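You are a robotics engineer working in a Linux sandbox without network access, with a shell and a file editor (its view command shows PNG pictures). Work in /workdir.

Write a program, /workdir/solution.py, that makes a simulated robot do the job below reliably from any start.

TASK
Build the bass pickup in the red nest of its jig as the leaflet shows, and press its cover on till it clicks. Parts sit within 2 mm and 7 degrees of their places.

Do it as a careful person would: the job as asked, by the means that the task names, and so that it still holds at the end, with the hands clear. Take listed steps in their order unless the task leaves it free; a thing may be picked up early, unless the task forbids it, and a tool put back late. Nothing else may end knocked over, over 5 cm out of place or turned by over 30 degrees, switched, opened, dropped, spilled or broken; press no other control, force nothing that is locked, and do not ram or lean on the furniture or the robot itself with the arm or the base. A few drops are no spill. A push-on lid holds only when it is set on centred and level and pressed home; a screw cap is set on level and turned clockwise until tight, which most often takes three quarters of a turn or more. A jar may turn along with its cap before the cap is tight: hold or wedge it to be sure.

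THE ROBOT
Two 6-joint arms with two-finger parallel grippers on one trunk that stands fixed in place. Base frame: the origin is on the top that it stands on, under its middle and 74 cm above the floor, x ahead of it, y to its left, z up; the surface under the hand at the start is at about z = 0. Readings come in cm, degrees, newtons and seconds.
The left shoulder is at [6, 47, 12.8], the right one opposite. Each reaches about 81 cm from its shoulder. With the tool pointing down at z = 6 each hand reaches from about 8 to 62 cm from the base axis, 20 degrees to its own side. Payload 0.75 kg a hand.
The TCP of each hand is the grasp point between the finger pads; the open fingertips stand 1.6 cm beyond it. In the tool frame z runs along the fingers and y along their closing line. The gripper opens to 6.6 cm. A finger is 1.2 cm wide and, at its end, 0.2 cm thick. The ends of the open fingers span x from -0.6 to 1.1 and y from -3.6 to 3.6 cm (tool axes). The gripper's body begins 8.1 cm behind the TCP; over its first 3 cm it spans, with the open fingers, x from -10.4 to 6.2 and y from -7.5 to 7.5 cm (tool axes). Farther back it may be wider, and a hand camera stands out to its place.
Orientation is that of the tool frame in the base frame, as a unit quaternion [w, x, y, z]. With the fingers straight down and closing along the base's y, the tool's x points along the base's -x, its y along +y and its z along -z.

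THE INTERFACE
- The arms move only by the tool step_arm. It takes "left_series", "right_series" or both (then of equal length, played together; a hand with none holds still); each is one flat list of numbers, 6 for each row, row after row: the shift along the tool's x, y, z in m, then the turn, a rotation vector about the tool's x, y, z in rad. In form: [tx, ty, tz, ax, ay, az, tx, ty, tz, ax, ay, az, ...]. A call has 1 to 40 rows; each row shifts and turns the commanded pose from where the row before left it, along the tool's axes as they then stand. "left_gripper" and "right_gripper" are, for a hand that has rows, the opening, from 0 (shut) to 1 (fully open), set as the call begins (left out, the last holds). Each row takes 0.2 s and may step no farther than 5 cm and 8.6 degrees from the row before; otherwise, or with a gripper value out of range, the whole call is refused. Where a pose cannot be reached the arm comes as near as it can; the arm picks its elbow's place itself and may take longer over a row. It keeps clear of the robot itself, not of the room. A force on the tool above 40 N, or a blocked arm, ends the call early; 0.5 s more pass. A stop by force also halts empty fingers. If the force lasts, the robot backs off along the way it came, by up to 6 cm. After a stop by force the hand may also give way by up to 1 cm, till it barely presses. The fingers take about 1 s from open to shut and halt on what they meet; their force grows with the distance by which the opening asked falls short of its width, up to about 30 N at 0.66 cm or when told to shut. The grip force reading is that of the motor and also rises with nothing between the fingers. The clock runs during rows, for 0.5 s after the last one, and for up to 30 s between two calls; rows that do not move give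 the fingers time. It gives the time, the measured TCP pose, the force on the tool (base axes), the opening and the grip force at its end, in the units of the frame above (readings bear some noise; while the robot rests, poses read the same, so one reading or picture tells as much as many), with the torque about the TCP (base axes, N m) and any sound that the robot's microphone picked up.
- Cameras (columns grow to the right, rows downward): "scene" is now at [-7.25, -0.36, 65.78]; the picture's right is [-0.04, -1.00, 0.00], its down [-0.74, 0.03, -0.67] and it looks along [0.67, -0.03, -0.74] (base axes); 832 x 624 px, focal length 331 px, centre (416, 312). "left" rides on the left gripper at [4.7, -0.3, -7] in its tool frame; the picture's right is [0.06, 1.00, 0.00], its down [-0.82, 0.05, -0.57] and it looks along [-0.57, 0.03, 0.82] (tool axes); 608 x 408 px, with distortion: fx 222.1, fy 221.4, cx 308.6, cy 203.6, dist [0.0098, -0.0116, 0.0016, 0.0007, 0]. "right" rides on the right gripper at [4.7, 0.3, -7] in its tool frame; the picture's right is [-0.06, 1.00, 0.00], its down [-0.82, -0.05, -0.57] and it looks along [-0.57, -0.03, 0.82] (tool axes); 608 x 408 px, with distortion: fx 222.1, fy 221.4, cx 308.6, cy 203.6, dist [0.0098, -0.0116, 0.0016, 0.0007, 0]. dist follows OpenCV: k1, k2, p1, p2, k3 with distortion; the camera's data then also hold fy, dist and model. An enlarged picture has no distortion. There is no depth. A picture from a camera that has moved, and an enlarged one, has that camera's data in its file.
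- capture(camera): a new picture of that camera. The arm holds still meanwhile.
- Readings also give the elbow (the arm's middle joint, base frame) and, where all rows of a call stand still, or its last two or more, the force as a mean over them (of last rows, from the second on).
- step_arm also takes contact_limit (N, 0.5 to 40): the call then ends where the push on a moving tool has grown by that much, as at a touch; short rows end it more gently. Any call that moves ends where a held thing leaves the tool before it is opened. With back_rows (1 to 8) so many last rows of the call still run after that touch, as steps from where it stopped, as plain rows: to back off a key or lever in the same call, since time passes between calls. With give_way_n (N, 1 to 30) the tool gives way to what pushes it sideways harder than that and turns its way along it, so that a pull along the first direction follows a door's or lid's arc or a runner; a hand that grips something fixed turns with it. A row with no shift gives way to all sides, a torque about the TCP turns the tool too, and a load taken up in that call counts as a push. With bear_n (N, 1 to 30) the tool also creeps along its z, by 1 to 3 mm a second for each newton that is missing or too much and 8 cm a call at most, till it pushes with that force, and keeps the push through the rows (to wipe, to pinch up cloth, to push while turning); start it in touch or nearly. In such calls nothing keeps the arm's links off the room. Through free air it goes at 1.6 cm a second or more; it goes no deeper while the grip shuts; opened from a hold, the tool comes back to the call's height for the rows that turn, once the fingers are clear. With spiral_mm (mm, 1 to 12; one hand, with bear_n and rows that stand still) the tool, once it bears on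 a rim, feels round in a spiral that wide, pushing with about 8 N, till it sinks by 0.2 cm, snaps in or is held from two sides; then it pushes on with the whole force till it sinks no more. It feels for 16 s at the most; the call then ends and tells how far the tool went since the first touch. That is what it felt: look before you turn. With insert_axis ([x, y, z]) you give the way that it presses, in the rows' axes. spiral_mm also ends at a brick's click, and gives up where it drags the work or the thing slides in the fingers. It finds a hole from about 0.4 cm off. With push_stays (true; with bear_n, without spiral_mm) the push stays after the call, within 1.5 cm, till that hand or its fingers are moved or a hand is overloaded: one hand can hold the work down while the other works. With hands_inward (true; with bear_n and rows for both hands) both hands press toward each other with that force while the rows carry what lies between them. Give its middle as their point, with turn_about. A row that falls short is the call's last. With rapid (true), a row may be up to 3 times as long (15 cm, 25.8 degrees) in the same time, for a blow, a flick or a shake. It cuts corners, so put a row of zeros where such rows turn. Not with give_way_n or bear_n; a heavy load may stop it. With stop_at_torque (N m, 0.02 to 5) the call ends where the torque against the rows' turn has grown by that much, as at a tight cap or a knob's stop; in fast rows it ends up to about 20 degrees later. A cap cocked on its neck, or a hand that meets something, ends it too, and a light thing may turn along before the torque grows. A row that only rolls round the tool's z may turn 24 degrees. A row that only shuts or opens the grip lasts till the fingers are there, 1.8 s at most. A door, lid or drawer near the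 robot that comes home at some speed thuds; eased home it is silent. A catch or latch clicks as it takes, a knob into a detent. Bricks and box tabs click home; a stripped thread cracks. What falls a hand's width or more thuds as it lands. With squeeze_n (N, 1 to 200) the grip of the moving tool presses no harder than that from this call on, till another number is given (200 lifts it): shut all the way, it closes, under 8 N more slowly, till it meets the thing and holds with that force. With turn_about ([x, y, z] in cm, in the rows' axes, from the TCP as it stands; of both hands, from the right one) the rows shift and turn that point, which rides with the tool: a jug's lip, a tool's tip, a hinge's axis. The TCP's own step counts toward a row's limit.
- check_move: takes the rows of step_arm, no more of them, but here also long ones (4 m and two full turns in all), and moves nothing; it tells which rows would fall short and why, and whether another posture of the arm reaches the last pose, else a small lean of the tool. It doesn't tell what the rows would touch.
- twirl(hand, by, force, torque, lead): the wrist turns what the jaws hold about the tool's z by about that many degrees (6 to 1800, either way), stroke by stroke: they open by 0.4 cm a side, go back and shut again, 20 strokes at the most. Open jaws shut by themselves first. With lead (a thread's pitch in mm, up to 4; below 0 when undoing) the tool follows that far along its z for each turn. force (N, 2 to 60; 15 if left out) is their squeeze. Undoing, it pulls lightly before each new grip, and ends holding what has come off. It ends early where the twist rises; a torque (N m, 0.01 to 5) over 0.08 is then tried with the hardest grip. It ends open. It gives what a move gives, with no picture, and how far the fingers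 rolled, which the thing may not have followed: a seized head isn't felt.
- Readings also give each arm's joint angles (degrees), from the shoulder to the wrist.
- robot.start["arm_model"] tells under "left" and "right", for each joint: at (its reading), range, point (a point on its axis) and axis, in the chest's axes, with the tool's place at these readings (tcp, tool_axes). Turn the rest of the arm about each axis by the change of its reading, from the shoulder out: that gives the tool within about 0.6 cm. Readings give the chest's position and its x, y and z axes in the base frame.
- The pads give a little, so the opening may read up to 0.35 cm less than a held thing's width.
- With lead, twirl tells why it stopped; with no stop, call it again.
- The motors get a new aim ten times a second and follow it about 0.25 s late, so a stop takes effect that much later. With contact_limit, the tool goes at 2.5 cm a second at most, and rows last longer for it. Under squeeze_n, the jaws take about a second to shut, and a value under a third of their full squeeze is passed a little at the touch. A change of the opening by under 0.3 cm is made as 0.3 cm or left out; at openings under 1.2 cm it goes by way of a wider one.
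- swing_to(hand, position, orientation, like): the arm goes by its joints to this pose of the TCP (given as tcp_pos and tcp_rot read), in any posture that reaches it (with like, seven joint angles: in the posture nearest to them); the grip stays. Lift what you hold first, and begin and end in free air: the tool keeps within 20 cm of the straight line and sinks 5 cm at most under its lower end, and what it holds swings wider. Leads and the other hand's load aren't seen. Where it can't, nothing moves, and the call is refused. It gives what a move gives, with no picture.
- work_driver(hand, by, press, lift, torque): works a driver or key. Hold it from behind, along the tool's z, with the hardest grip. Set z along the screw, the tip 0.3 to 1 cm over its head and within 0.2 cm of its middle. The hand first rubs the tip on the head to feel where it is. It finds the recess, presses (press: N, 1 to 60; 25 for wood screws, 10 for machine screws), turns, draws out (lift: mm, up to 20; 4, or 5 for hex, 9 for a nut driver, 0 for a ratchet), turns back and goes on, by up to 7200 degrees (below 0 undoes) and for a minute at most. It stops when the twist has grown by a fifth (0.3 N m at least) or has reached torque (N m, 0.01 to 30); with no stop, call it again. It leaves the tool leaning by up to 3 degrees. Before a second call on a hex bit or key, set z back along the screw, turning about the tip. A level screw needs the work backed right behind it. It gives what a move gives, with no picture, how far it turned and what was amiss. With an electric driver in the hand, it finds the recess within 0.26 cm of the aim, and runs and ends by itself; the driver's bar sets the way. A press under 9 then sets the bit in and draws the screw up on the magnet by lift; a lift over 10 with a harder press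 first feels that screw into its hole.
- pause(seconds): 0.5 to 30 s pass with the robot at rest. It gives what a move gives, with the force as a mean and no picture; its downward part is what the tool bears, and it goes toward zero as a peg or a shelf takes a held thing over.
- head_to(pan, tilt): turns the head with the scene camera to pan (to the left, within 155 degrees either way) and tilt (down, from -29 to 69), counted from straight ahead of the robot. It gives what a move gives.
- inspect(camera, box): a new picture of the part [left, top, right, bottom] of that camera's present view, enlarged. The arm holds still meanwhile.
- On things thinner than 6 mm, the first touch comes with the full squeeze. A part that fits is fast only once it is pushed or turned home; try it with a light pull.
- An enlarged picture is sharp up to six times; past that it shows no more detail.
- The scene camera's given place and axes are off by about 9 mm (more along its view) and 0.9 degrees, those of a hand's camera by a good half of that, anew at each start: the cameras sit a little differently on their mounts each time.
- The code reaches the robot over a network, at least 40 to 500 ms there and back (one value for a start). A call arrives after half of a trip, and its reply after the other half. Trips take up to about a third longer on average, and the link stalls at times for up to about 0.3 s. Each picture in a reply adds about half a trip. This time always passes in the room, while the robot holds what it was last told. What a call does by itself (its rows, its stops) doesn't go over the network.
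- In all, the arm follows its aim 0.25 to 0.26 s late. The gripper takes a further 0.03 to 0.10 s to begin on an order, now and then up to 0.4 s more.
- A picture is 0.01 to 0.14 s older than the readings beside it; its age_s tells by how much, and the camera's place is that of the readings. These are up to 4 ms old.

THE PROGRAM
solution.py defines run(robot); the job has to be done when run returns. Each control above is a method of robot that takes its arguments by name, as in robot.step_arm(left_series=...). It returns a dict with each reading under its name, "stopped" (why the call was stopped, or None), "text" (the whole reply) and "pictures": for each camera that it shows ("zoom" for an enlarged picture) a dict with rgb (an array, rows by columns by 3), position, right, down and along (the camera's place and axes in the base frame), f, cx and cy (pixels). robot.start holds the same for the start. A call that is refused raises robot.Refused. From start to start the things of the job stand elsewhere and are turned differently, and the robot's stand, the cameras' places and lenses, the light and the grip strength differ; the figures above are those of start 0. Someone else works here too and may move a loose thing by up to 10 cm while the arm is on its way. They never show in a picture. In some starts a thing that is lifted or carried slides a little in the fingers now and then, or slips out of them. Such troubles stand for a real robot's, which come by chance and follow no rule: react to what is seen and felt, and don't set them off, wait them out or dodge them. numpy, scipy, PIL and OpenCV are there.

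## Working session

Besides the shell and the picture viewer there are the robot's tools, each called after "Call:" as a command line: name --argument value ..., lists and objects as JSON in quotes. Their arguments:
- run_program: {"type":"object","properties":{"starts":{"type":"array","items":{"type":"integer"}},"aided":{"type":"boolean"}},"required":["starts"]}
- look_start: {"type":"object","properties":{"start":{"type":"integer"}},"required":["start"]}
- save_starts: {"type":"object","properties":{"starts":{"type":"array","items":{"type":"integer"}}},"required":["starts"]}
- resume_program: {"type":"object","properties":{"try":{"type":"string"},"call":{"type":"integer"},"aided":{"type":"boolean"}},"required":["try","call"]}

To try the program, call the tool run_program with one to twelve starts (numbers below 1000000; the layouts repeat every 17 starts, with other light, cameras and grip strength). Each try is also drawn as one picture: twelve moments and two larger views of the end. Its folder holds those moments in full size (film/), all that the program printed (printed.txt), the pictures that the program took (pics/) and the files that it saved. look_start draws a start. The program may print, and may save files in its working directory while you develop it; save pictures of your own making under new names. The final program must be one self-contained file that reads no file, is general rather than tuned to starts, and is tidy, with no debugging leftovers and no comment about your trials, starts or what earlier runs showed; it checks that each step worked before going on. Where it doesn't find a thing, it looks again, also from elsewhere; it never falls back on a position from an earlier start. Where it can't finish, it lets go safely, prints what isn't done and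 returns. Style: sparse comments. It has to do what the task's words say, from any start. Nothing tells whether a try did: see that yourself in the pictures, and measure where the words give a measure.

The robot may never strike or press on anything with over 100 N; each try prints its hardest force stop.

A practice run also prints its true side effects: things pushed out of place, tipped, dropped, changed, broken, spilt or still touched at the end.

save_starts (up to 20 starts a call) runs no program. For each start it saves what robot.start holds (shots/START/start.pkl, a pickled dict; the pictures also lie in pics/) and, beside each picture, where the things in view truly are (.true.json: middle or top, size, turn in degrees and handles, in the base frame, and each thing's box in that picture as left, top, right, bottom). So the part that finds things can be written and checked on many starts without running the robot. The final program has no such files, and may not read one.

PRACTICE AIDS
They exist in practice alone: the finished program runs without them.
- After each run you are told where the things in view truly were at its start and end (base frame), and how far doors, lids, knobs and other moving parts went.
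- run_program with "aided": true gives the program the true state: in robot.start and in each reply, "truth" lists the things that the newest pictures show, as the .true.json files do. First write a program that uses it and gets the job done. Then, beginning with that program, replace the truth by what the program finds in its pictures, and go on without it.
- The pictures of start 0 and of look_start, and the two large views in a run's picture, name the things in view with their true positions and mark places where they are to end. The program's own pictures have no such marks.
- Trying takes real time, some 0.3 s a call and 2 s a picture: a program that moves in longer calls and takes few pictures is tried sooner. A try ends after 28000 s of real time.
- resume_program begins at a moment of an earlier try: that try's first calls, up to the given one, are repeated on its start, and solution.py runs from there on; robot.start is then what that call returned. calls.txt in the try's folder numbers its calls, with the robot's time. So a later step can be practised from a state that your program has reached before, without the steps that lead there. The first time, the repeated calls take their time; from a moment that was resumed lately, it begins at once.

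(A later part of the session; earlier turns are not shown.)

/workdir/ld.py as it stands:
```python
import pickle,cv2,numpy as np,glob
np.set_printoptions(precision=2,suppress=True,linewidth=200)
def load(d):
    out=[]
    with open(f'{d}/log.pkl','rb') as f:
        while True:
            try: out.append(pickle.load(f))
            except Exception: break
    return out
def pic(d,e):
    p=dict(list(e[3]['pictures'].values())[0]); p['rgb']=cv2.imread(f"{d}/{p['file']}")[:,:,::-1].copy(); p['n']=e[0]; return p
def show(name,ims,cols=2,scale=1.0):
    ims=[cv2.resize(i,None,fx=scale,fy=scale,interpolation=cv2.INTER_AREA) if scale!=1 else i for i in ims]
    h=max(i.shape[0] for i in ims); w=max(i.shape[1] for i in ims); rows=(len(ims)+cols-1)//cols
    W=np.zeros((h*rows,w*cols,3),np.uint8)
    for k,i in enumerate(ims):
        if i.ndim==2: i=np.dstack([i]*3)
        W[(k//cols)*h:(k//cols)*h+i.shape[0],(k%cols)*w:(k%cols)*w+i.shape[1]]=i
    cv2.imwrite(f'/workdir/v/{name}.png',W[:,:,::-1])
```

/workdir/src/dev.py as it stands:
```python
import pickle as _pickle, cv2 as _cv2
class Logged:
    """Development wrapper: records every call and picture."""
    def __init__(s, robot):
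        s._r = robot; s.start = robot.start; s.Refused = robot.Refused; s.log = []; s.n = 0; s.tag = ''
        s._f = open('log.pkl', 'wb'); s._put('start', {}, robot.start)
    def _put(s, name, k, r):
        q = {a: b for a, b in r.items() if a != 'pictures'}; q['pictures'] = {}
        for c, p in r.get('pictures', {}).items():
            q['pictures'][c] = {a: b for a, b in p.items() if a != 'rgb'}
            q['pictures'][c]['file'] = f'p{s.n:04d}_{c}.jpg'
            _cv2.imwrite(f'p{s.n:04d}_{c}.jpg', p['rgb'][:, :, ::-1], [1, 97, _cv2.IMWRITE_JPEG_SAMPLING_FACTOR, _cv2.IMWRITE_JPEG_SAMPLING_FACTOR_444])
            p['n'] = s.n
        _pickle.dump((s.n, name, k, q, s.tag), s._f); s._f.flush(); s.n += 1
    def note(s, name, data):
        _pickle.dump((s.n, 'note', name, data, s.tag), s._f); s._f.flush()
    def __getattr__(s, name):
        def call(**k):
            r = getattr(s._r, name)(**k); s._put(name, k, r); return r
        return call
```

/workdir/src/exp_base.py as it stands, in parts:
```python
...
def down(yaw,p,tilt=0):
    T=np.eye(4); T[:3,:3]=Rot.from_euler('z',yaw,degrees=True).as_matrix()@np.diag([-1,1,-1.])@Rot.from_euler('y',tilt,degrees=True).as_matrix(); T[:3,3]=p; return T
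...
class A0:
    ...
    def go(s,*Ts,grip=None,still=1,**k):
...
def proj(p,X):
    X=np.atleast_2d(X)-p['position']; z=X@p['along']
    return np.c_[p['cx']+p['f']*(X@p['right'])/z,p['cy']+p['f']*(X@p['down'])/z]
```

```bash
cd /workdir; cat > src/a_geom.py <<'EOF'
"""Builds the bass pickup in the red nest of its jig. Lengths are in cm, angles in radians."""
import cv2
import numpy as np
from scipy.spatial.transform import Rotation

DEG = np.pi / 180
UP = np.array([0.0, 0.0, 1.0])


# ---------------------------------------------------------------- rigid poses

def rot(v):
    return cv2.Rodrigues(np.asarray(v, float))[0]


def rotvec(R):
    return Rotation.from_matrix(R[:3, :3]).as_rotvec()


def pose(p=(0, 0, 0), R=None):
    T = np.eye(4)
    T[:3, 3] = p
    if R is not None:
        T[:3, :3] = R
    return T


def flat(x, y, z=0.0, yaw=0.0):
    return pose((x, y, z), rot(UP * yaw))


def inv(T):
    return pose(-T[:3, :3].T @ T[:3, 3], T[:3, :3].T)


def carry(T, P):
    return np.asarray(P, float) @ T[:3, :3].T + T[:3, 3]


def nudge(T, d):
    """Shifts T by d[:3] and turns it by d[3:] about its own origin, both in the outer frame's axes."""
    return pose(T[:3, 3] + d[:3], rot(d[3:]) @ T[:3, :3])


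def gap(A, B):
    """The nudge that takes B to A."""
    return np.r_[A[:3, 3] - B[:3, 3], rotvec(A[:3, :3] @ B[:3, :3].T)]


def lifted(T, dz):
    return pose(T[:3, 3] + UP * dz, T[:3, :3])


def yaw_of(T):
    return np.arctan2(T[1, 0], T[0, 0])


def lean_of(T):
    return np.arccos(np.clip(T[2, 2], -1, 1))


def wrap(a, period=2 * np.pi):
    return (a + period / 2) % period - period / 2


def unit(v):
    return v / (np.linalg.norm(v, axis=-1, keepdims=True) + 1e-12)


def norm(v):
    return float(np.linalg.norm(v))


def spread(xy, z, tilt, yaw):
    """Information matrix of a pose from its standard deviations (cm, cm, degrees, degrees)."""
    return np.diag(1 / np.array([xy, xy, z, tilt * DEG, tilt * DEG, yaw * DEG]) ** 2)


EOF
cat > src/b_shape.py <<'EOF'
# ---------------------------------------------------------------- models of the things

class Outline:
    """A rectangle with round corners, which also serves for circles."""

    def __init__(self, length, width, radius=0.0, x=0.0, y=0.0):
        self.half = np.array([length, width]) / 2 - radius
        self.radius = radius
        self.mid = np.array([x, y])

    def distance(self, xy):
        q = np.abs(xy - self.mid) - self.half
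        return np.linalg.norm(np.maximum(q, 0), axis=-1) + np.minimum(q.max(-1), 0) - self.radius

    def corners(self, count):
        a = (np.arange(4 * count) + 0.5) * np.pi / 2 / count
        n = np.c_[np.cos(a), np.sin(a)]
        return self.mid + np.sign(n) * self.half + n * self.radius, n

    def samples(self, step):
        P, N = [], []
        if self.radius > 0:
            p, n = self.corners(max(4, round(self.radius * 2.2 / step)))
            P.append(p)
            N.append(n)
        for k in (0, 1):
            if self.half[k] < 0.02:
                continue
            count = max(4, round(2 * self.half[k] / step))
            end = self.half[k] - (0.06 if self.radius == 0 else step / 2)
            for side in (-1, 1):
                p, n = np.zeros((count, 2)), np.zeros((count, 2))
                p[:, k] = np.linspace(-end, end, count)
                p[:, 1 - k] = side * (self.half[1 - k] + self.radius)
                n[:, 1 - k] = side
                P.append(p + self.mid)
                N.append(n)
        return np.vstack(P), np.vstack(N)


def circle(radius, x=0.0, y=0.0):
    return Outline(2 * radius, 2 * radius, radius, x, y)


class Shape:
    """Sampled edges of a thing and its height map, which tells what it hides. Its origin is under its middle."""
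    CELL = 0.025

    def __init__(self, name, length, width, height, step=0.2):
        self.name, self.step = name, step
        self.size = np.array([length, width, height])
        self.P, self.along, self.wall, self.facing = (np.zeros((0, 3)) for _ in range(4))
        self.weight = np.zeros(0)
        self.corner = -self.size[:2] / 2 - 0.1
        axes = [np.arange(c, -c, self.CELL) + self.CELL / 2 for c in self.corner]
        self.grid = np.stack(np.meshgrid(*axes, indexing="ij"), -1)
        self.top = np.full(self.grid.shape[:2], -99.0)

    def add(self, P, along, weight, wall=0.0, facing=0.0):
        self.P = np.vstack([self.P, P])
        self.along = np.vstack([self.along, np.broadcast_to(along, P.shape)])
        self.wall = np.vstack([self.wall, np.broadcast_to(wall, P.shape)])
        self.facing = np.vstack([self.facing, np.broadcast_to(facing, P.shape)])
        self.weight = np.r_[self.weight, np.full(len(P), weight)]

    def edge(self, outline, z, weight=1.0, wall=0.0, keep=None):
        """A level edge; wall is the height of the face that rises from it, which has to be in view."""
        p, n = outline.samples(self.step)
        if keep is not None:
            p, n = p[keep(p)], n[keep(p)]
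        if weight > 0:
            self.add(np.c_[p, np.full(len(p), z)], np.c_[-n[:, 1], n[:, 0], np.zeros(len(p))], weight, UP * wall)

    def uprights(self, outline, z0, z1, weight=1.0):
        """Sharp upright edges, or the lines where round walls turn out of view."""
        p, n = outline.corners(9 if outline.radius > 0 else 1)
        for z in np.linspace(z0 + 0.08, z1 - 0.08, max(2, round((z1 - z0) / self.step))):
            self.add(np.c_[p, np.full(len(p), z)], UP, weight, facing=np.c_[n, np.zeros(len(p))] * (outline.radius > 0))

    def fill(self, outline, z, margin=-0.025):
        self.top[outline.distance(self.grid) < margin] = z

    def block(self, outline, z0, z1, rim=1.0, foot=1.0):
        self.fill(outline, z1)
        self.edge(outline, z1, rim)
        self.edge(outline, z0, foot, z1 - z0)

    def pocket(self, outline, z0, z1, rim=1.0, foot=1.0):
        self.fill(outline, z0, 0.025)
        self.edge(outline, z1, rim)
        self.edge(outline, z0, foot, z1 - z0)

    def hides(self, P, eye):
        """Which points (in this thing's frame) it hides from the eye."""
        ray = eye - P
        ray[np.abs(ray) < 1e-9] = 1e-9
        low = (np.r_[self.corner, 0] - P) / ray
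        high = (np.r_[-self.corner, self.size[2]] - P) / ray
        enter = np.maximum(np.minimum(low, high).max(1), 0)
        leave = np.minimum(np.maximum(low, high).min(1), 1)
        hidden = np.zeros(len(P), bool)
        i = np.flatnonzero(leave > enter)
        t = enter[i, None] + (leave - enter)[i, None] * np.linspace(0.015, 1, 28) ** 1.4
        Q = P[i, None] + ray[i, None] * t[..., None]
        cell = np.clip(((Q[..., :2] - self.corner) / self.CELL).astype(int), 0, np.array(self.top.shape) - 1)
        hidden[i] = (self.top[cell[..., 0], cell[..., 1]] > Q[..., 2] + 0.01).any(1)
        return hidden


EOF
cat > src/d_vision.py <<'EOF'
# ---------------------------------------------------------------- fitting models to pictures

class View:
    """A picture without distortion, with the pose of its camera."""

    def __init__(self, picture, camera):
        self.rgb = picture["rgb"]
        self.f = picture["f"]
        self.centre = np.array([picture["cx"], picture["cy"]]) - 0.5
        self.size = np.array(self.rgb.shape[1::-1])
        self.camera = camera
        self.light = cv2.GaussianBlur(np.log(self.rgb.astype(np.float32) + 40), (0, 0), 0.8)
        self.free = np.ones(self.rgb.shape[:2], bool)
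        self.grains = {}

    def project(self, P):
        Q = carry(inv(self.camera), P)
        return self.centre + self.f * Q[..., :2] / np.maximum(Q[..., 2:], 0.5)

    def ray(self, uv):
        xy = (np.asarray(uv) - self.centre) / self.f
        return np.concatenate([xy, np.ones_like(xy[..., :1])], -1) @ self.camera[:3, :3].T

    def on_level(self, uv, z):
        d = self.ray(uv)
        return self.camera[:3, 3] + d * (z - self.camera[2, 3]) / d[..., 2:]

    def shows(self, uv, margin=3):
        inside = ((uv > margin) & (uv < self.size - 1 - margin)).all(-1)
        u = np.clip(uv, 0, self.size - 1).astype(int)
        return inside & self.free[u[..., 1], u[..., 0]]

    def sample(self, image, uv):
        uv = uv.astype(np.float32)
        return cv2.remap(image, uv[..., 0], uv[..., 1], cv2.INTER_LINEAR, borderMode=cv2.BORDER_REPLICATE)

    def grain(self, shrink):
        """Edge directions as doubled angles, at a coarser scale."""
        if shrink not in self.grains:
            small = cv2.resize(self.light, None, fx=1 / shrink, fy=1 / shrink, interpolation=cv2.INTER_AREA)
            free = cv2.resize(self.free.astype(np.float32), small.shape[1::-1], interpolation=cv2.INTER_AREA)
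            self.grains[shrink] = edge_directions(small) * (free > 0.99)[..., None]
        return self.grains[shrink]


def edge_directions(light):
    gx, gy = cv2.Sobel(light, -1, 1, 0) / 8, cv2.Sobel(light, -1, 0, 1) / 8
    xx, yy, xy = (gx * gx).mean(2), (gy * gy).mean(2), (gx * gy).mean(2)
    return cv2.GaussianBlur(np.dstack([xx - yy, 2 * xy]) / (xx + yy + 0.03 ** 2)[..., None], (0, 0), 0.7)


def visible(view, shape, T, others=()):
    """Indices of the shape's edge samples that the view shows, with other (shape, pose) pairs in the way."""
    eye = carry(inv(T), view.camera[:3, 3])
    sight = eye - shape.P
    level = unit(sight * [1, 1, 0])
    keep = np.abs((shape.facing * level).sum(1)) < 0.088
    across = unit(np.cross(shape.along, sight))
    width = np.abs((shape.wall * across).sum(1)) * view.f / np.linalg.norm(sight, axis=1)
    keep &= (width > 3) | ~shape.wall.any(1)
    keep &= np.abs((unit(sight) * shape.along).sum(1)) < 0.97
    i = np.flatnonzero(keep & view.shows(view.project(carry(T, shape.P))))
    i = i[~shape.hides(shape.P[i], eye)]
    for other, U in others:
        i = i[~other.hides(carry(inv(U) @ T, shape.P[i]), carry(inv(U), view.camera[:3, 3]))]
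    return i


def edge_pixels(view, shape, T, i):
    P = carry(T, shape.P[i])
    uv = view.project(P)
    t = unit(view.project(P + 0.01 * shape.along[i] @ T[:3, :3].T) - uv)
    return P, uv, np.c_[-t[:, 1], t[:, 0]]


def nearest_edges(view, uv, n, reach):
    """Offset along n to the best edge near each pixel, and how distinct that edge is (0 to 1)."""
    step = 0.5 if reach < 5 else 1.0
    s = np.arange(-reach - 2 * step, reach + 2.1 * step, step)
    line = uv[:, None] + s[None, :, None] * n[:, None]
    aside = np.c_[n[:, 1], -n[:, 0]][:, None]
    profile = sum(view.sample(view.light, line + k * aside) for k in (-1.5, 0, 1.5)) / 3
    g = np.sqrt(((profile[:, 2:] - profile[:, :-2]) ** 2).mean(2)) / (2 * step)
    a, b, c = g[:, :-2], g[:, 1:-1], g[:, 2:]
    s = s[2:-2]
    distinct = b * b / (b * b + 0.018 ** 2) * ((b >= a) & (b > c))
    k = (distinct * b ** 0.3 * np.exp(-(s / reach) ** 2 * 1.5)).argmax(1)
    a, b, c, distinct = (m[np.arange(len(k)), k] for m in (a, b, c, distinct))
    offset = s[k] + step * np.clip(0.5 * (a - c) / np.minimum(a - 2 * b + c, -1e-9), -0.5, 0.5)
    return offset, distinct


class Fit:
    """A pose found in a picture: info is what the picture tells of it, score the share of its edges that show."""

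    def __init__(self, T, info, score, count, cost=0.0):
        self.T, self.info, self.score, self.count, self.cost = T, info, score, count, cost


def refine(view, pieces, T, prior, prior_info, others=(), reaches=(6, 4, 3, 2, 2)):
    """Fits a rigid group of (shape, pose in the group) pieces to the picture's edges, held by a prior pose."""
    info, score, count = np.zeros((6, 6)), 0.0, 0
    for turn, reach in enumerate(reaches):
        if turn % 2 == 0:
            placed = [(shape, T @ U) for shape, U in pieces]
            seen = [visible(view, shape, W, [*others, *placed[:k], *placed[k + 1:]])
                    for k, (shape, W) in enumerate(placed)]
        P, uv, n = map(np.vstack, zip(*(edge_pixels(view, s, T @ U, i) for (s, U), i in zip(pieces, seen))))
        weight = np.concatenate([s.weight[i] for (s, _), i in zip(pieces, seen)])
        count = len(P)
        if count < 12:
            return Fit(T, np.zeros((6, 6)), 0.0, count)
        offset, distinct = nearest_edges(view, uv, n, reach)
        Q = carry(inv(view.camera), P)
        pull = np.c_[n, -(n * Q[:, :2]).sum(1) / Q[:, 2]] * (view.f / Q[:, 2:]) @ view.camera[:3, :3].T
        J = np.c_[pull, np.cross(P - T[:3, 3], pull)]
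        # Neighbouring samples share their errors, so many tell little more than few.
        noise = (0.3 * reach) ** 2 * max(1.0, count / 60)
        d, miss = np.zeros(6), gap(prior, T)
        for _ in range(4):
            w = weight * distinct / (1 + ((offset - J @ d) / (0.3 * reach)) ** 2) / noise
            info = (J * w[:, None]).T @ J
            d = np.linalg.solve(info + prior_info, J.T @ (w * offset) + prior_info @ miss)
        T = nudge(T, d)
        score = (weight * distinct * np.exp(-((offset - J @ d) / 1.0) ** 2)).sum() / weight.sum()
    miss = gap(prior, T)
    return Fit(T, info, score, count, miss @ prior_info @ miss)


def locate(view, pieces, prior, prior_info, others=(), tries=3):
    """Searches the range that the prior leaves open, then refines the best few matches."""
    sd = np.sqrt(np.diag(np.linalg.inv(prior_info)))
    eye = view.camera[:3, 3]
    scale = view.f / norm(prior[:3, 3] - eye)
    extent = max(shape.size.max() for shape, _ in pieces) / 2
    shrink = int(np.clip(round(scale * min(0.09, extent * 0.06)), 1, 6))
    grain = view.grain(shrink)
    reach = int(np.clip(2.5 * sd[:3].max() * scale / shrink, 3, 70))
    padded = cv2.copyMakeBorder(grain, reach, reach, reach, reach, cv2.BORDER_CONSTANT, value=0)
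    span = np.arange(-reach, reach + 1) ** 2
    far = (span[:, None] + span[None]) / reach ** 2
    fine = 2.5 * shrink / scale
    placed = [(shape, prior @ U) for shape, U in pieces]
    seen = [visible(view, shape, W, [*others, *placed[:k], *placed[k + 1:]]) for k, (shape, W) in enumerate(placed)]
    stride = max(1, sum(map(len, seen)) // 220)
    seen = [i[::stride] for i in seen]

    def steps(limit, step):
        count = min(int(limit / step), 6)
        return np.arange(-count, count + 1) * max(step, limit / 6.5)

    found = []
    for yaw in steps(2.2 * sd[5], fine / extent):
        for depth in steps(2.2 * sd[2], fine / extent * view.f / scale):
            T = nudge(prior, np.r_[unit(prior[:3, 3] - eye) * depth, 0, 0, yaw])
            _, uv, n = map(np.vstack, zip(*(edge_pixels(view, s, T @ U, i) for (s, U), i in zip(pieces, seen))))
            cells = np.clip(((uv + 0.5) / shrink).astype(int), 0, np.array(grain.shape[1::-1]) - 1)
            doubled = np.c_[n[:, 0] ** 2 - n[:, 1] ** 2, 2 * n[:, 0] * n[:, 1]].astype(np.float32)
            total = np.zeros(far.shape, np.float32)
            for (u, v), direction in zip(cells, doubled):
                total += padded[v:v + 2 * reach + 1, u:u + 2 * reach + 1] @ direction
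            total = total / max(len(uv), 1) - 0.04 * far
            for _ in range(2):
                v, u = np.unravel_index(total.argmax(), total.shape)
                shift = np.array([u - reach, v - reach]) * shrink
                middle = carry(T, [0, 0, pieces[0][0].size[2]])
                moved = view.on_level(view.project(middle) + shift, middle[2]) - middle
                found.append((total[v, u], shift, nudge(T, np.r_[moved, 0, 0, 0])))
                total[max(v - 2, 0):v + 3, max(u - 2, 0):u + 3] = -1
    found.sort(key=lambda item: -item[0])
    wide = (max(6, 2.5 * shrink), max(5, 1.5 * shrink), 4, 3, 2, 2)
    fits = [refine(view, pieces, T, prior, prior_info, others, wide) for _, _, T in found[:tries]]
    return max(fits, key=lambda fit: fit.score * min(1, fit.count / 30) - 0.004 * fit.cost)


EOF
cat > geo.py <<'EOF'
exec(open('/workdir/src/a_geom.py').read()+open('/workdir/src/b_shape.py').read()+open('/workdir/src/d_vision.py').read())
from ld import *
def cam_of(p): 
    R=np.c_[p['right'],p['down'],p['along']]; U,_,V=np.linalg.svd(R); return pose(p['position'],U@V)
def draw(view,pieces,T,others=(),up=1.0,im=None,col=(0,255,0)):
    if im is None: im=cv2.resize(view.rgb,None,fx=up,fy=up,interpolation=cv2.INTER_CUBIC)
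    placed=[(s,T@U) for s,U in pieces]
    for k,(s,W) in enumerate(placed):
        i=visible(view,s,W,[*others,*placed[:k],*placed[k+1:]])
        for u in (view.project(carry(W,s.P[i]))+0.5)*up-0.5:
            cv2.circle(im,(int(round(u[0]*16)),int(round(u[1]*16))),12,col,-1,cv2.LINE_AA,4)
    return im
def m_jig(g):
    s=Shape('jig',15.2,9.6,1.9,0.3)
    s.block(Outline(g['L'],g['W'],g['r']),0,g['h'],foot=0.3)
    for x in (-1,1):
        for y in (-1,1): s.edge(circle(g['sr'],x*g['sx'],y*g['sy']),g['sz'],0.5)
    outer=Outline(g['ol'],g['ow']); inner=Outline(g['il'],g['iw'])
    ends=lambda p:np.abs(p[:,0])>2.35
    s.fill(outer,g['top']); s.fill(inner,g['fl'],0.025); s.fill(Outline(2*g['gap'],7),g['h'],0.025); s.fill(Outline(2*g['gap']+0.2,g['fw']),g['fl'])
    s.edge(outer,g['top'],keep=ends); s.edge(outer,g['h'],wall=g['top']-g['h'],keep=ends)
    s.edge(inner,g['top'],keep=ends); s.edge(inner,g['fl'],0.5,wall=g['top']-g['fl'],keep=ends)
    mid=lambda p:np.abs(p[:,0])<2.0
    s.edge(Outline(8,g['fw']),g['fl'],keep=mid); s.edge(Outline(8,g['fw']),g['h'],wall=g['fl']-g['h'],keep=mid)
    for x in (-1,1):
        for y in (-1,1):
            s.add(np.array([[x*g['gap'],y*v,g['top']] for v in (2.82,2.88,2.94)]),[0,1,0],1)
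    s.uprights(outer,g['h'],g['top'])
    return s
G_jig=dict(L=14.8,W=9.1,r=0.8,h=0.8,sx=6.35,sy=3.58,sr=0.33,sz=0.85,ol=10.25,ow=6.05,il=9.65,iw=5.45,top=1.6,fl=1.1,gap=2.2,fw=5.45)
def m_base(g):
    s=Shape('base',9.5,5.3,1.9)
    s.block(Outline(g['L'],g['W'],g['r']),0,g['h1'],foot=0.5)
    s.block(Outline(g['L2'],g['W2'],g['r2']),g['h1'],g['h2'],foot=0.5)
    s.pocket(Outline(g['ml'],g['mw']),g['fl'],g['h2'],foot=0.5)
    for y in (-1,1):
        s.pocket(Outline(g['sl'],g['sw'],0,0,y*g['sy']),g['fl'],g['h2'],foot=0.5)
        for x in (-1,1):
            pin=circle(g['pr'],x*g['px'],y*g['py']); s.fill(pin,1.85); s.uprights(pin,g['h2'],1.6,1.0)
            s.edge(circle(g['tr'],x*g['px'],y*g['py']),g['ph'],0.3)
    return s
G_base=dict(L=9.5,W=5.3,r=1.0,h1=0.25,L2=9.1,W2=4.9,r2=0.8,h2=0.55,ml=6.7,mw=1.3,fl=0.3,sl=6.1,sw=0.6,sy=2.0,pr=0.14,px=3.9,py=1.2,ph=1.9,tr=0.07)
def m_coil(g):
    s=Shape('coil',8.8,2.3,1.2)
    s.block(Outline(g['L'],g['W'],g['W']/2),0,g['h'],foot=0.5)
    for x in (-1.5,-.5,.5,1.5): s.pocket(circle(g['hr'],x*g['p']),0,g['h'],foot=0)
    for x in (-1,1): s.pocket(circle(g['sr'],x*g['sx']),0,g['h'],foot=0)
    return s
G_coil=dict(L=8.8,W=2.3,h=1.2,hr=0.53,p=1.9,sr=0.19,sx=3.9)
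def m_cover(g):
    s=Shape('cover',9.5,5.3,2.3)
    o=Outline(g['L'],g['W'],g['r']); s.block(o,0,g['h'],foot=0.5); s.uprights(o,0,g['h'])
    for x in (-1.5,-.5,.5,1.5):
        for y in (-1,1): s.edge(circle(g['hr'],x*g['p'],y*g['y']),g['h'])
    return s
G_cover=dict(L=9.5,W=5.3,r=1.0,h=2.3,hr=0.55,p=1.9,y=1.2)
def m_bar(g):
    s=Shape('bar',g['L']+.01,g['W']+.01,g['h'],0.15); o=Outline(g['L'],g['W']); s.block(o,0,g['h'],foot=0.7); s.uprights(o,0,g['h']); return s
def m_rack(g):
    s=Shape('rack',19,11,2.5,0.3)
    s.block(Outline(g['L'],g['W'],g['r']),0,g['h'],foot=0.5)
    for x in (-1.5,-.5,.5,1.5):
        for y in (-1,1): s.edge(circle(g['hr'],x*g['p'],y*g['y']),g['h'])
    return s
I4=np.eye(4)
def handview(d,e):
    p=pic(d,e); v=View(p,cam_of(p))
    dark=(cv2.GaussianBlur(v.rgb.max(2),(0,0),1.5)<62).astype(np.uint8)
    n,lab=cv2.connectedComponents(dark); m=np.isin(lab,[k for k in np.unique(lab[-1]) if k])
    v.free=~cv2.dilate(m.astype(np.uint8),np.ones((11,11),np.uint8)).astype(bool); return v
def bundle(model,G,obs,free,iters=4,verbose=True):
    """obs: list of [view,T]"""
    G=dict(G)
    for it in range(iters):
        s=model(G); alt={k:model({**G,k:G[k]+1e-5}) for k in free}
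        H=np.eye(len(free))*1; b=np.zeros(len(free)); sc=[]
        for o in obs:
            v,T=o; f=refine(v,[(s,I4)],T,T,spread(3,3,10,10),reaches=(4,3,2,2) if it<2 else (2,2)); o[1]=T=f.T; sc.append(f.score)
            i=visible(v,s,T); P,uv,n=edge_pixels(v,s,T,i); off,dis=nearest_edges(v,uv,n,4 if it<2 else 2.5)
            w=s.weight[i]*dis/(1+(off/(1.5 if it<2 else 0.7))**2)
            Jp=np.array([((v.project(carry(nudge(T,np.eye(6)[k]*1e-5),s.P[i]))-uv)*n).sum(1)/1e-5 for k in range(6)]).T
            Jg=np.array([((v.project(carry(T,alt[k].P[i]))-uv)*n).sum(1)/1e-5 if len(alt[k].P)==len(s.P) else 0*off for k in free]).T
            A=(Jp*w[:,None]).T@Jp+1e-6*np.eye(6); B=(Jp*w[:,None]).T@Jg; C=(Jg*w[:,None]).T@Jg
            H+=C-B.T@np.linalg.solve(A,B); b+=Jg.T@(w*off)-B.T@np.linalg.solve(A,Jp.T@(w*off))
        dlt=np.linalg.solve(H,b)
        for k,x in zip(free,dlt): G[k]+=x
    if verbose: print({k:round(float(x),3) for k,x in G.items()}); print('scores',np.round(sc,2))
    return G
EOF
cat > t1.py <<'EOF'
from geo import *
import time
d='runs/005_start0'; L=load(d)
s=m_jig(G_jig); obs=[]
for e in L:
    if e[1]=='inspect' and e[4]=='jig':
        v=handview(d,e); t=time.time()
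        f=locate(v,[(s,I4)],flat(33.9,13.0,0,-90*DEG),spread(1.2,0.8,4,3)); print(e[0],f.score.round(2),f.count,f.T[:3,3],np.degrees(rotvec(f.T@flat(0,0,0,np.pi/2))),round(time.time()-t,2))
        obs.append([v,f.T])
G=bundle(m_jig,G_jig,obs,[k for k in G_jig if k not in('h','ol')],6)
s=m_jig(G)
show('a',[draw(obs[i][0],[(s,I4)],obs[i][1],up=1.3) for i in (2,6,9,16)])
pickle.dump((G,[(o[0].camera,o[1]) for o in obs]),open('jigfit.pkl','wb'))
EOF
python3 t1.py
```

```text
3 0.85 413 [34.97 12.89 -0.02] [-0.55 -0.15  0.74] 0.17
6 0.84 416 [34.92 12.94 -0.04] [-0.46 -0.15  0.72] 0.35
8 0.4 428 [34.98 13.07 -0.41] [ 1.08 -2.4   0.41] 0.1
10 0.83 433 [34.62 12.25 -0.05] [-0.3   0.25  0.78] 0.09
12 0.55 408 [34.6  12.3  -0.17] [ 0.64 -0.21  0.8 ] 0.14
14 0.8 428 [33.94 11.97 -0.08] [-0.54  0.01  0.76] 0.09
16 0.83 389 [33.91 11.97 -0.1 ] [-0.55  0.1   0.71] 0.13
18 0.79 438 [33.24 12.29 -0.02] [ 0.29 -0.35  0.68] 0.09
20 0.75 427 [33.2  12.28 -0.03] [ 0.18 -0.36  0.63] 0.14
22 0.78 423 [32.97 12.98 -0.02] [ 0.42 -0.68  0.7 ] 0.11
24 0.75 389 [32.93 12.97 -0.04] [ 0.45 -0.49  0.71] 0.14
26 0.77 428 [33.92 11.97 -0.08] [-0.57  0.01  0.73] 0.11
28 0.8 419 [34.9  12.95 -0.06] [-0.49 -0.19  0.71] 0.11
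30 0.82 428 [34.63 13.65 -0.04] [-0.37 -0.11  0.7 ] 0.1
32 0.81 419 [33.94 13.99 -0.1 ] [ 0.4  -0.78  0.76] 0.1
34 0.84 403 [34.54 12.24 -0.43] [-0.21 -0.52  0.88] 0.1
36 0.51 487 [34.47 12.    0.25] [ 0.82 -0.45  0.89] 0.08
{'L': 15.007, 'W': 9.171, 'r': 0.805, 'h': 0.8, 'sx': 6.418, 'sy': 3.611, 'sr': 0.351, 'sz': 0.852, 'ol': 10.25, 'ow': 6.022, 'il': 9.701, 'iw': 5.473, 'top': 1.758, 'fl': 1.391, 'gap': 2.216, 'fw': 5.439}
scores [0.89 0.91 0.88 0.94 0.95 0.92 0.95 0.9  0.9  0.92 0.92 0.91 0.91 0.95 0.95 0.93 0.65]
```

View /workdir/v/a.png

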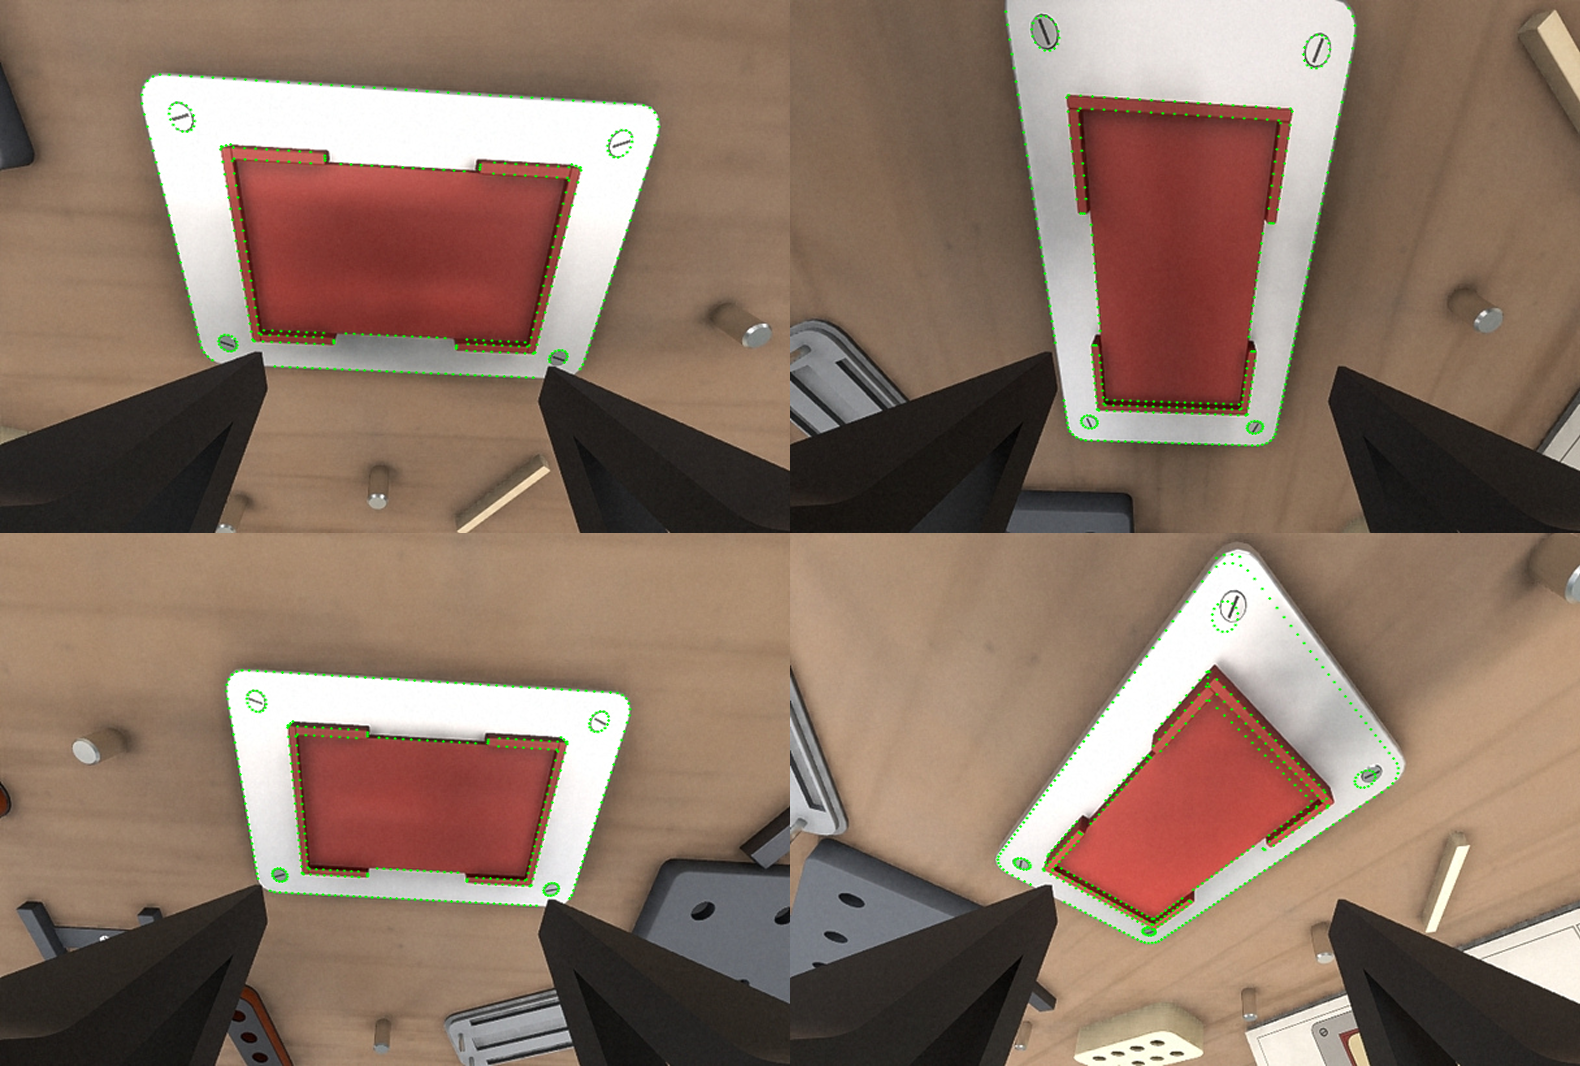

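```bash
cd /workdir; cat > t2.py <<'EOF'
from geo import *
import time
d='runs/005_start0'; L=load(d)
E={e[0]:e for e in L if e[1]=='inspect'}
Gj=pickle.load(open('jigfit.pkl','rb'))[0]
ims=[]
def zoomview(n):
    import json
    p=json.load(open(f'runs/002_start0/pics/{n:03d}_zoom.json')); p={k:np.array(v) if isinstance(v,list) else v for k,v in p.items()}
    p['rgb']=cv2.imread(f'runs/002_start0/pics/{n:03d}_zoom.png')[:,:,::-1].copy(); return View(p,cam_of(p))
def do(model,G,views,T0,fixed,sh,sd=(1.2,.6,2,3)):
    s=model(G); obs=[]
    for v in views:
        f=locate(v,[(s,I4)],T0,spread(*sd),tries=6); obs.append([v,f.T])
    G=bundle(model,G,obs,[k for k in G if k not in fixed],7); s=model(G)
    for v,T in obs: print('   ',T[:3,3],np.degrees(rotvec(T@inv(T0))))
    for i in sh:
        v,T=obs[i]; up=2.0 if v.size[0]<700 else 1.2
        im=draw(v,[(s,I4)],T,up=up); c=(v.project(carry(T,[0,0,s.size[2]/2]))*up).astype(int); x0=np.clip(c[0]-260,0,im.shape[1]-520); y0=np.clip(c[1]-220,0,im.shape[0]-440)
        ims.append(im[y0:y0+440,x0:x0+520])
    return G,obs
H=lambda *ns:[handview(d,E[n]) for n in ns]
G,obs=do(m_jig,Gj,H(*range(6,38,2))+[zoomview(8)],flat(33.9,13.0,0,-89.3*DEG),('ol',),[15])
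do(m_base,G_base,H(38,40,42,44,46)+[zoomview(9)],flat(20.1,5.5,0,-66*DEG),('px',),[2,5])
do(m_coil,G_coil,H(48,50,52,54,56)+[zoomview(11)],flat(18.3,22.3,0,12*DEG),('p',),[1,4])
do(m_cover,G_cover,H(93,95,89)+[zoomview(10)],flat(45.4,-4.9,0,77*DEG),('p',),[0,3])
do(m_bar,dict(L=6.6,W=1.2,h=.9),H(89,91,93)+[zoomview(10)],flat(35.1,-3.9,0,-31*DEG),('L',),[0])
do(m_bar,dict(L=6.0,W=0.5,h=.9),H(62,64,66)+[zoomview(8)],flat(45.7,18.6,0,-36*DEG),('L',),[2])
show('a',ims,3)
EOF
python3 t2.py | sed 's/ \+/ /g'
```

```text
{'L': 15.015, 'W': 9.176, 'r': 0.804, 'h': 0.755, 'sx': 6.443, 'sy': 3.624, 'sr': 0.364, 'sz': 0.794, 'ol': 10.25, 'ow': 6.017, 'il': 9.703, 'iw': 5.471, 'top': 1.721, 'fl': 1.365, 'gap': 2.222, 'fw': 5.426}
scores [0.91 0.88 0.94 0.95 0.92 0.96 0.9 0.9 0.93 0.93 0.93 0.92 0.95 0.96 0.94 0.91 0.85]
 [34.98 12.93 -0.25] [-0.43 -0.78 0.04]
 [34.91 12.95 -0.22] [-0.44 -0.82 0.03]
 [34.66 12.21 -0.25] [-0.59 -0.71 0.06]
 [34.61 12.24 -0.19] [-0.68 -0.56 -0.01]
 [33.94 11.93 -0.24] [-0.57 0.13 0.05]
 [33.91 11.97 -0.2 ] [-0.53 0.15 0.03]
 [33.19 12.26 -0.23] [-0.03 0.59 0.02]
 [33.17 12.25 -0.2 ] [-0.07 0.55 -0.01]
 [32.9 12.98 -0.22] [ 0.4 -0.01 0.02]
 [32.88 12.97 -0.21] [0.32 0.02 0.03]
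 [33.92 11.92 -0.22] [-0.47 0.14 0.02]
 [34.96 12.95 -0.24] [-0.44 -0.76 0.02]
 [34.66 13.68 -0.23] [-0.03 -1.16 0.05]
 [33.93 14.01 -0.24] [ 0.47 -0.55 0.04]
 [34.54 12.23 -0.59] [-0.34 -0.31 0.19]
 [34.51 12.18 0.18] [-0.71 -0.08 -0.15]
 [35.28 13.6 -0.76] [-0.53 -0.31 -0.44]
{'L': 9.498, 'W': 5.273, 'r': 1.027, 'h1': 0.354, 'L2': 8.997, 'W2': 4.797, 'r2': 0.834, 'h2': 0.709, 'ml': 6.698, 'mw': 1.3, 'fl': 0.411, 'sl': 6.1, 'sw': 0.573, 'sy': 1.992, 'pr': 0.164, 'px': 3.9, 'py': 1.2, 'ph': 2.068, 'tr': 0.066}
scores [0.85 0.88 0.87 0.86 0.86 0.85]
 [20.56 4.47 -0.27] [-1.1 0.2 0.61]
 [20.52 4.56 -0.29] [-0.91 0.23 0.57]
 [19.22 5.03 -0.31] [0.02 0.68 0.53]
 [19.78 4.55 -0.3 ] [-0.66 0.39 0.61]
 [20.99 5.87 -0.27] [-0.34 -0.74 0.61]
 [21.31 5.95 -0.58] [-0.43 -0.33 0.15]
{'L': 8.782, 'W': 2.297, 'h': 1.188, 'hr': 0.505, 'p': 1.9, 'sr': 0.185, 'sx': 3.899}
scores [0.84 0.9 0.92 0.94 0.93 0.95]
 [19.26 22.45 0.02] [-0.25 0.92 0.89]
 [19.2 22.49 -0.03] [-0.95 0.28 0.87]
 [19.02 21.7 -0.11] [0.39 0.16 0.73]
 [18.5 21.39 -0.13] [0.02 0.31 0.7 ]
 [18.48 21.44 0.25] [-0.52 0.42 0.49]
 [19.37 22.76 -0.51] [-1.14 -0.54 0.32]
{'L': 9.533, 'W': 5.324, 'r': 1.051, 'h': 2.3, 'hr': 0.484, 'p': 1.9, 'y': 1.201}
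scores [0.91 0.86 0.75 0.77]
 [45.01 -3.83 -0.55] [3.1 3.18 1.57]
 [44.79 -4.3 -0.34] [ 3.66 3.28 -0.26]
 [44.61 -4.42 -0.97] [ 3.39 3.35 -0.48]
 [46.78 -4.33 -0.32] [-0.71 -0.61 -0.24]
{'L': 6.6, 'W': 1.181, 'h': 0.927}
scores [0.8 0.8 0.89 0.85]
 [34.29 -3.47 -0.56] [-1.19 2.07 -0.85]
 [34.22 -3.24 -1.1 ] [ 3.07 5.66 -0.08]
 [34.47 -3.07 -0.75] [5.62 1.66 1.62]
 [36.59 -3.42 -0.72] [-0.89 -0.54 -0.09]
{'L': 6.0, 'W': 0.495, 'h': 0.921}
scores [0.97 0.97 0.93 0.87]
 [46.39 18.07 0.14] [ 0.12 -1.58 1.13]
 [46.45 18.02 -0.05] [ 1.43 -0.3 1.12]
 [45.88 17.56 -0.27] [-1.97 -1.55 1.61]
 [48.88 19.98 -2.94] [ 0.57 -2.76 -0.31]
```

View /workdir/v/a.png

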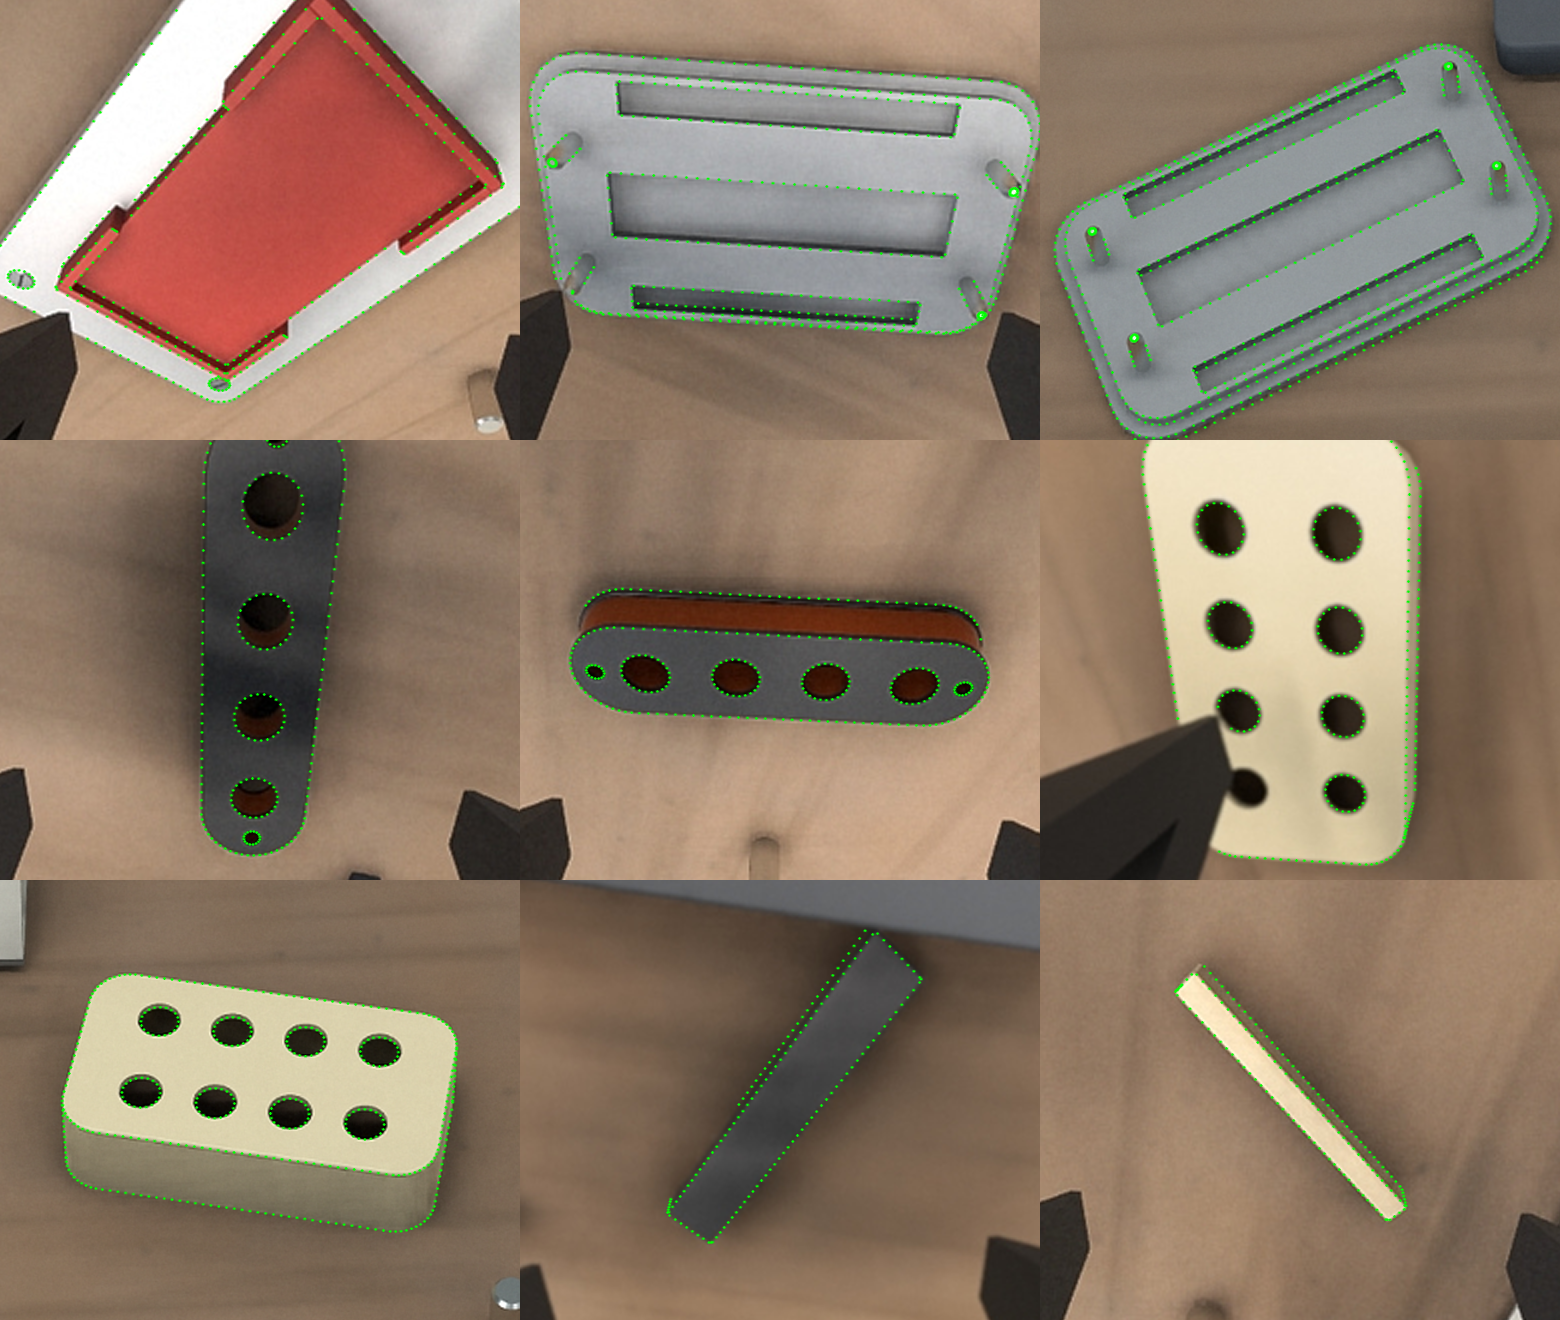

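```bash
cd /workdir; python3 - <<'EOF'
s=open('src/d_vision.py').read()
s=s.replace("""        self.light = cv2.GaussianBlur(np.log(self.rgb.astype(np.float32) + 40), (0, 0), 0.8)
""","""        self.light = cv2.GaussianBlur(self.rgb.astype(np.float32) + 40, (0, 0), 0.8)
""")
s=s.replace("self.grains[shrink] = edge_directions(small) * (free","self.grains[shrink] = edge_directions(np.log(small)) * (free")
s=s.replace("""    distinct = b * b / (b * b + 0.018 ** 2) * ((b >= a) & (b > c))
    k = (distinct * b ** 0.3 *""","""    contrast = b / profile[:, 2:-2].mean(2)
    distinct = contrast ** 2 / (contrast ** 2 + 0.018 ** 2) * ((b >= a) & (b > c))
    k = (distinct * contrast ** 0.3 *""")
open('src/d_vision.py','w').write(s)
s=open('geo.py').read()
s=s.replace("""        for y in (-1,1): s.edge(circle(g['hr'],x*g['p'],y*g['y']),g['h'])
    return s
G_cover=dict(L=9.5,W=5.3,r=1.0,h=2.3,hr=0.55,p=1.9,y=1.2)""","""        for y in (-1,1): s.pocket(circle(g['hr'],x*g['p'],y*g['y']),g['t'],g['h'],foot=0.7)
    return s
G_cover=dict(L=9.5,W=5.3,r=1.0,h=2.3,hr=0.55,p=1.9,y=1.2,t=2.13)""")
s=s.replace("G_base=dict(L=9.5,W=5.3,r=1.0,h1=0.25,L2=9.1,W2=4.9,r2=0.8,h2=0.55,ml=6.7,mw=1.3,fl=0.3,sl=6.1,sw=0.6,sy=2.0,pr=0.14","G_base=dict(L=9.5,W=5.3,r=1.0,h1=0.2,L2=9.0,W2=4.8,r2=0.8,h2=0.55,ml=6.7,mw=1.3,fl=0.25,sl=6.1,sw=0.6,sy=2.0,pr=0.15")
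s=s.replace("s.block(Outline(g['L'],g['W'],g['r']),0,g['h1'],foot=0.5)","s.block(Outline(g['L'],g['W'],g['r']),0,g['h1'],foot=0.01)")
open('geo.py','w').write(s)
s=open('t2.py').read().replace("('px',),[2,5]","('px','ph'),[2,5]")
open('t2.py','w').write(s)
EOF
python3 t2.py | grep '{'
cat > src/e3.py <<'EOF'
def run(robot):
    robot=Logged(robot); A={'left':A0(robot,'left'),'right':A0(robot,'right')}
    rng=np.random.default_rng(int(abs(robot.start['left_tcp_pos'][0])*100))
    park={'left':down(0,[28,50,24]),'right':down(0,[22,-50,24])}
    for h in A: A[h].go(park[h])
    robot.head_to(pan=0,tilt=60); r=robot.capture(camera='scene'); p=r['pictures']['scene']
    rgb=p['rgb'].astype(int); m=(rgb[...,0]>rgb[...,1]*1.9)&(rgb[...,0]>rgb[...,2]*1.9)&(rgb[...,1]<rgb[...,2]*1.35)&(rgb[...,0]>100)
    n,lab,st,cen=_cv2.connectedComponentsWithStats(m.astype(np.uint8)); k=1+st[1:,4].argmax(); u,v=cen[k]
    d=p['along']+p['right']*(u-416)/p['f']+p['down']*(v-312)/p['f']; J=p['position']+d*(1.4-p['position'][2])/d[2]
    robot.tag='scene'
    def zs(P,w):
        u,v=proj(p,P)[0]; robot.inspect(camera='scene',box=[int(u-w),int(v-w*.75),int(u+w),int(v+w*.75)])
    zs(J,70); K=J+[-7,-21.5,0]; zs(K,90)
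    T=[('jig',J),('rack',K)]+[(t['name'].split()[-1],np.array(t['centre'])) for t in r['truth'] if t['name'] in('pickup base plate','pickup cover','wound coil') and t['tilt']==0]
    for h,sg in (('left',1),('right',-1)):
        a=A[h]; robot.tag='fingers'
        a.go(down(0,[22,30*sg,14]))
        for g in (0.5,0.15,1):
            a.go(a.cmd,grip=g,still=6); robot.inspect(camera=h,box=[194,130,424,284])
        for name,P in T:
            dxy=P[:2]-[6,47*sg]; dist=np.linalg.norm(dxy); az=np.degrees(np.arctan2(dxy[1],dxy[0]))
            if dist>64 or P[0]>45 or np.linalg.norm(P[:2])<16: continue
            for i in range(9 if name in('jig','rack') else 4):
                yaw=az+rng.uniform(-130,130); hh=rng.uniform(8,15) if name in('jig','rack') else rng.uniform(7,10)
                out=max(0,(dist-54)*3)+(rng.uniform(-10,20) if i%3==2 else 0)
                if dist>54: out=max(out,(dist-54)*3)
                M=down(yaw,P); ax=np.array([np.sin(np.radians(az)),-np.cos(np.radians(az)),0])
                M[:3,:3]=Rot.from_rotvec(ax*np.radians(out)).as_matrix()@M[:3,:3]
                M[:3,3]=P-M[:3,:3]@np.array([0.5,0,hh])
                if M[2,3]<8: M[2,3]=8
                robot.tag=name
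                mid=down(az,(M[:3,3]+a.cmd[:3,3])/2+[0,0,2])
                a.go(mid,M,still=3)
                robot.inspect(camera=h,box=[124,0,484,242])
        a.go(down(0,[22,30*sg,20]),park[h])
EOF
cat src/dev.py src/exp_base.py src/e3.py > solution.py
```

```text
{'L': 14.996, 'W': 9.153, 'r': 0.789, 'h': 0.77, 'sx': 6.441, 'sy': 3.623, 'sr': 0.365, 'sz': 0.805, 'ol': 10.25, 'ow': 6.02, 'il': 9.699, 'iw': 5.469, 'top': 1.737, 'fl': 1.381, 'gap': 2.221, 'fw': 5.423}
{'L': 9.49, 'W': 5.267, 'r': 1.025, 'h1': 0.187, 'L2': 8.992, 'W2': 4.792, 'r2': 0.832, 'h2': 0.543, 'ml': 6.698, 'mw': 1.3, 'fl': 0.239, 'sl': 6.1, 'sw': 0.576, 'sy': 1.991, 'pr': 0.165, 'px': 3.9, 'py': 1.2, 'ph': 1.9, 'tr': 0.064}
{'L': 8.788, 'W': 2.297, 'h': 1.191, 'hr': 0.506, 'p': 1.9, 'sr': 0.189, 'sx': 3.898}
{'L': 9.507, 'W': 5.311, 'r': 1.044, 'h': 2.3, 'hr': 0.507, 'p': 1.9, 'y': 1.199, 't': 2.163}
{'L': 6.6, 'W': 1.182, 'h': 0.928}
{'L': 6.0, 'W': 0.49, 'h': 0.937}
```

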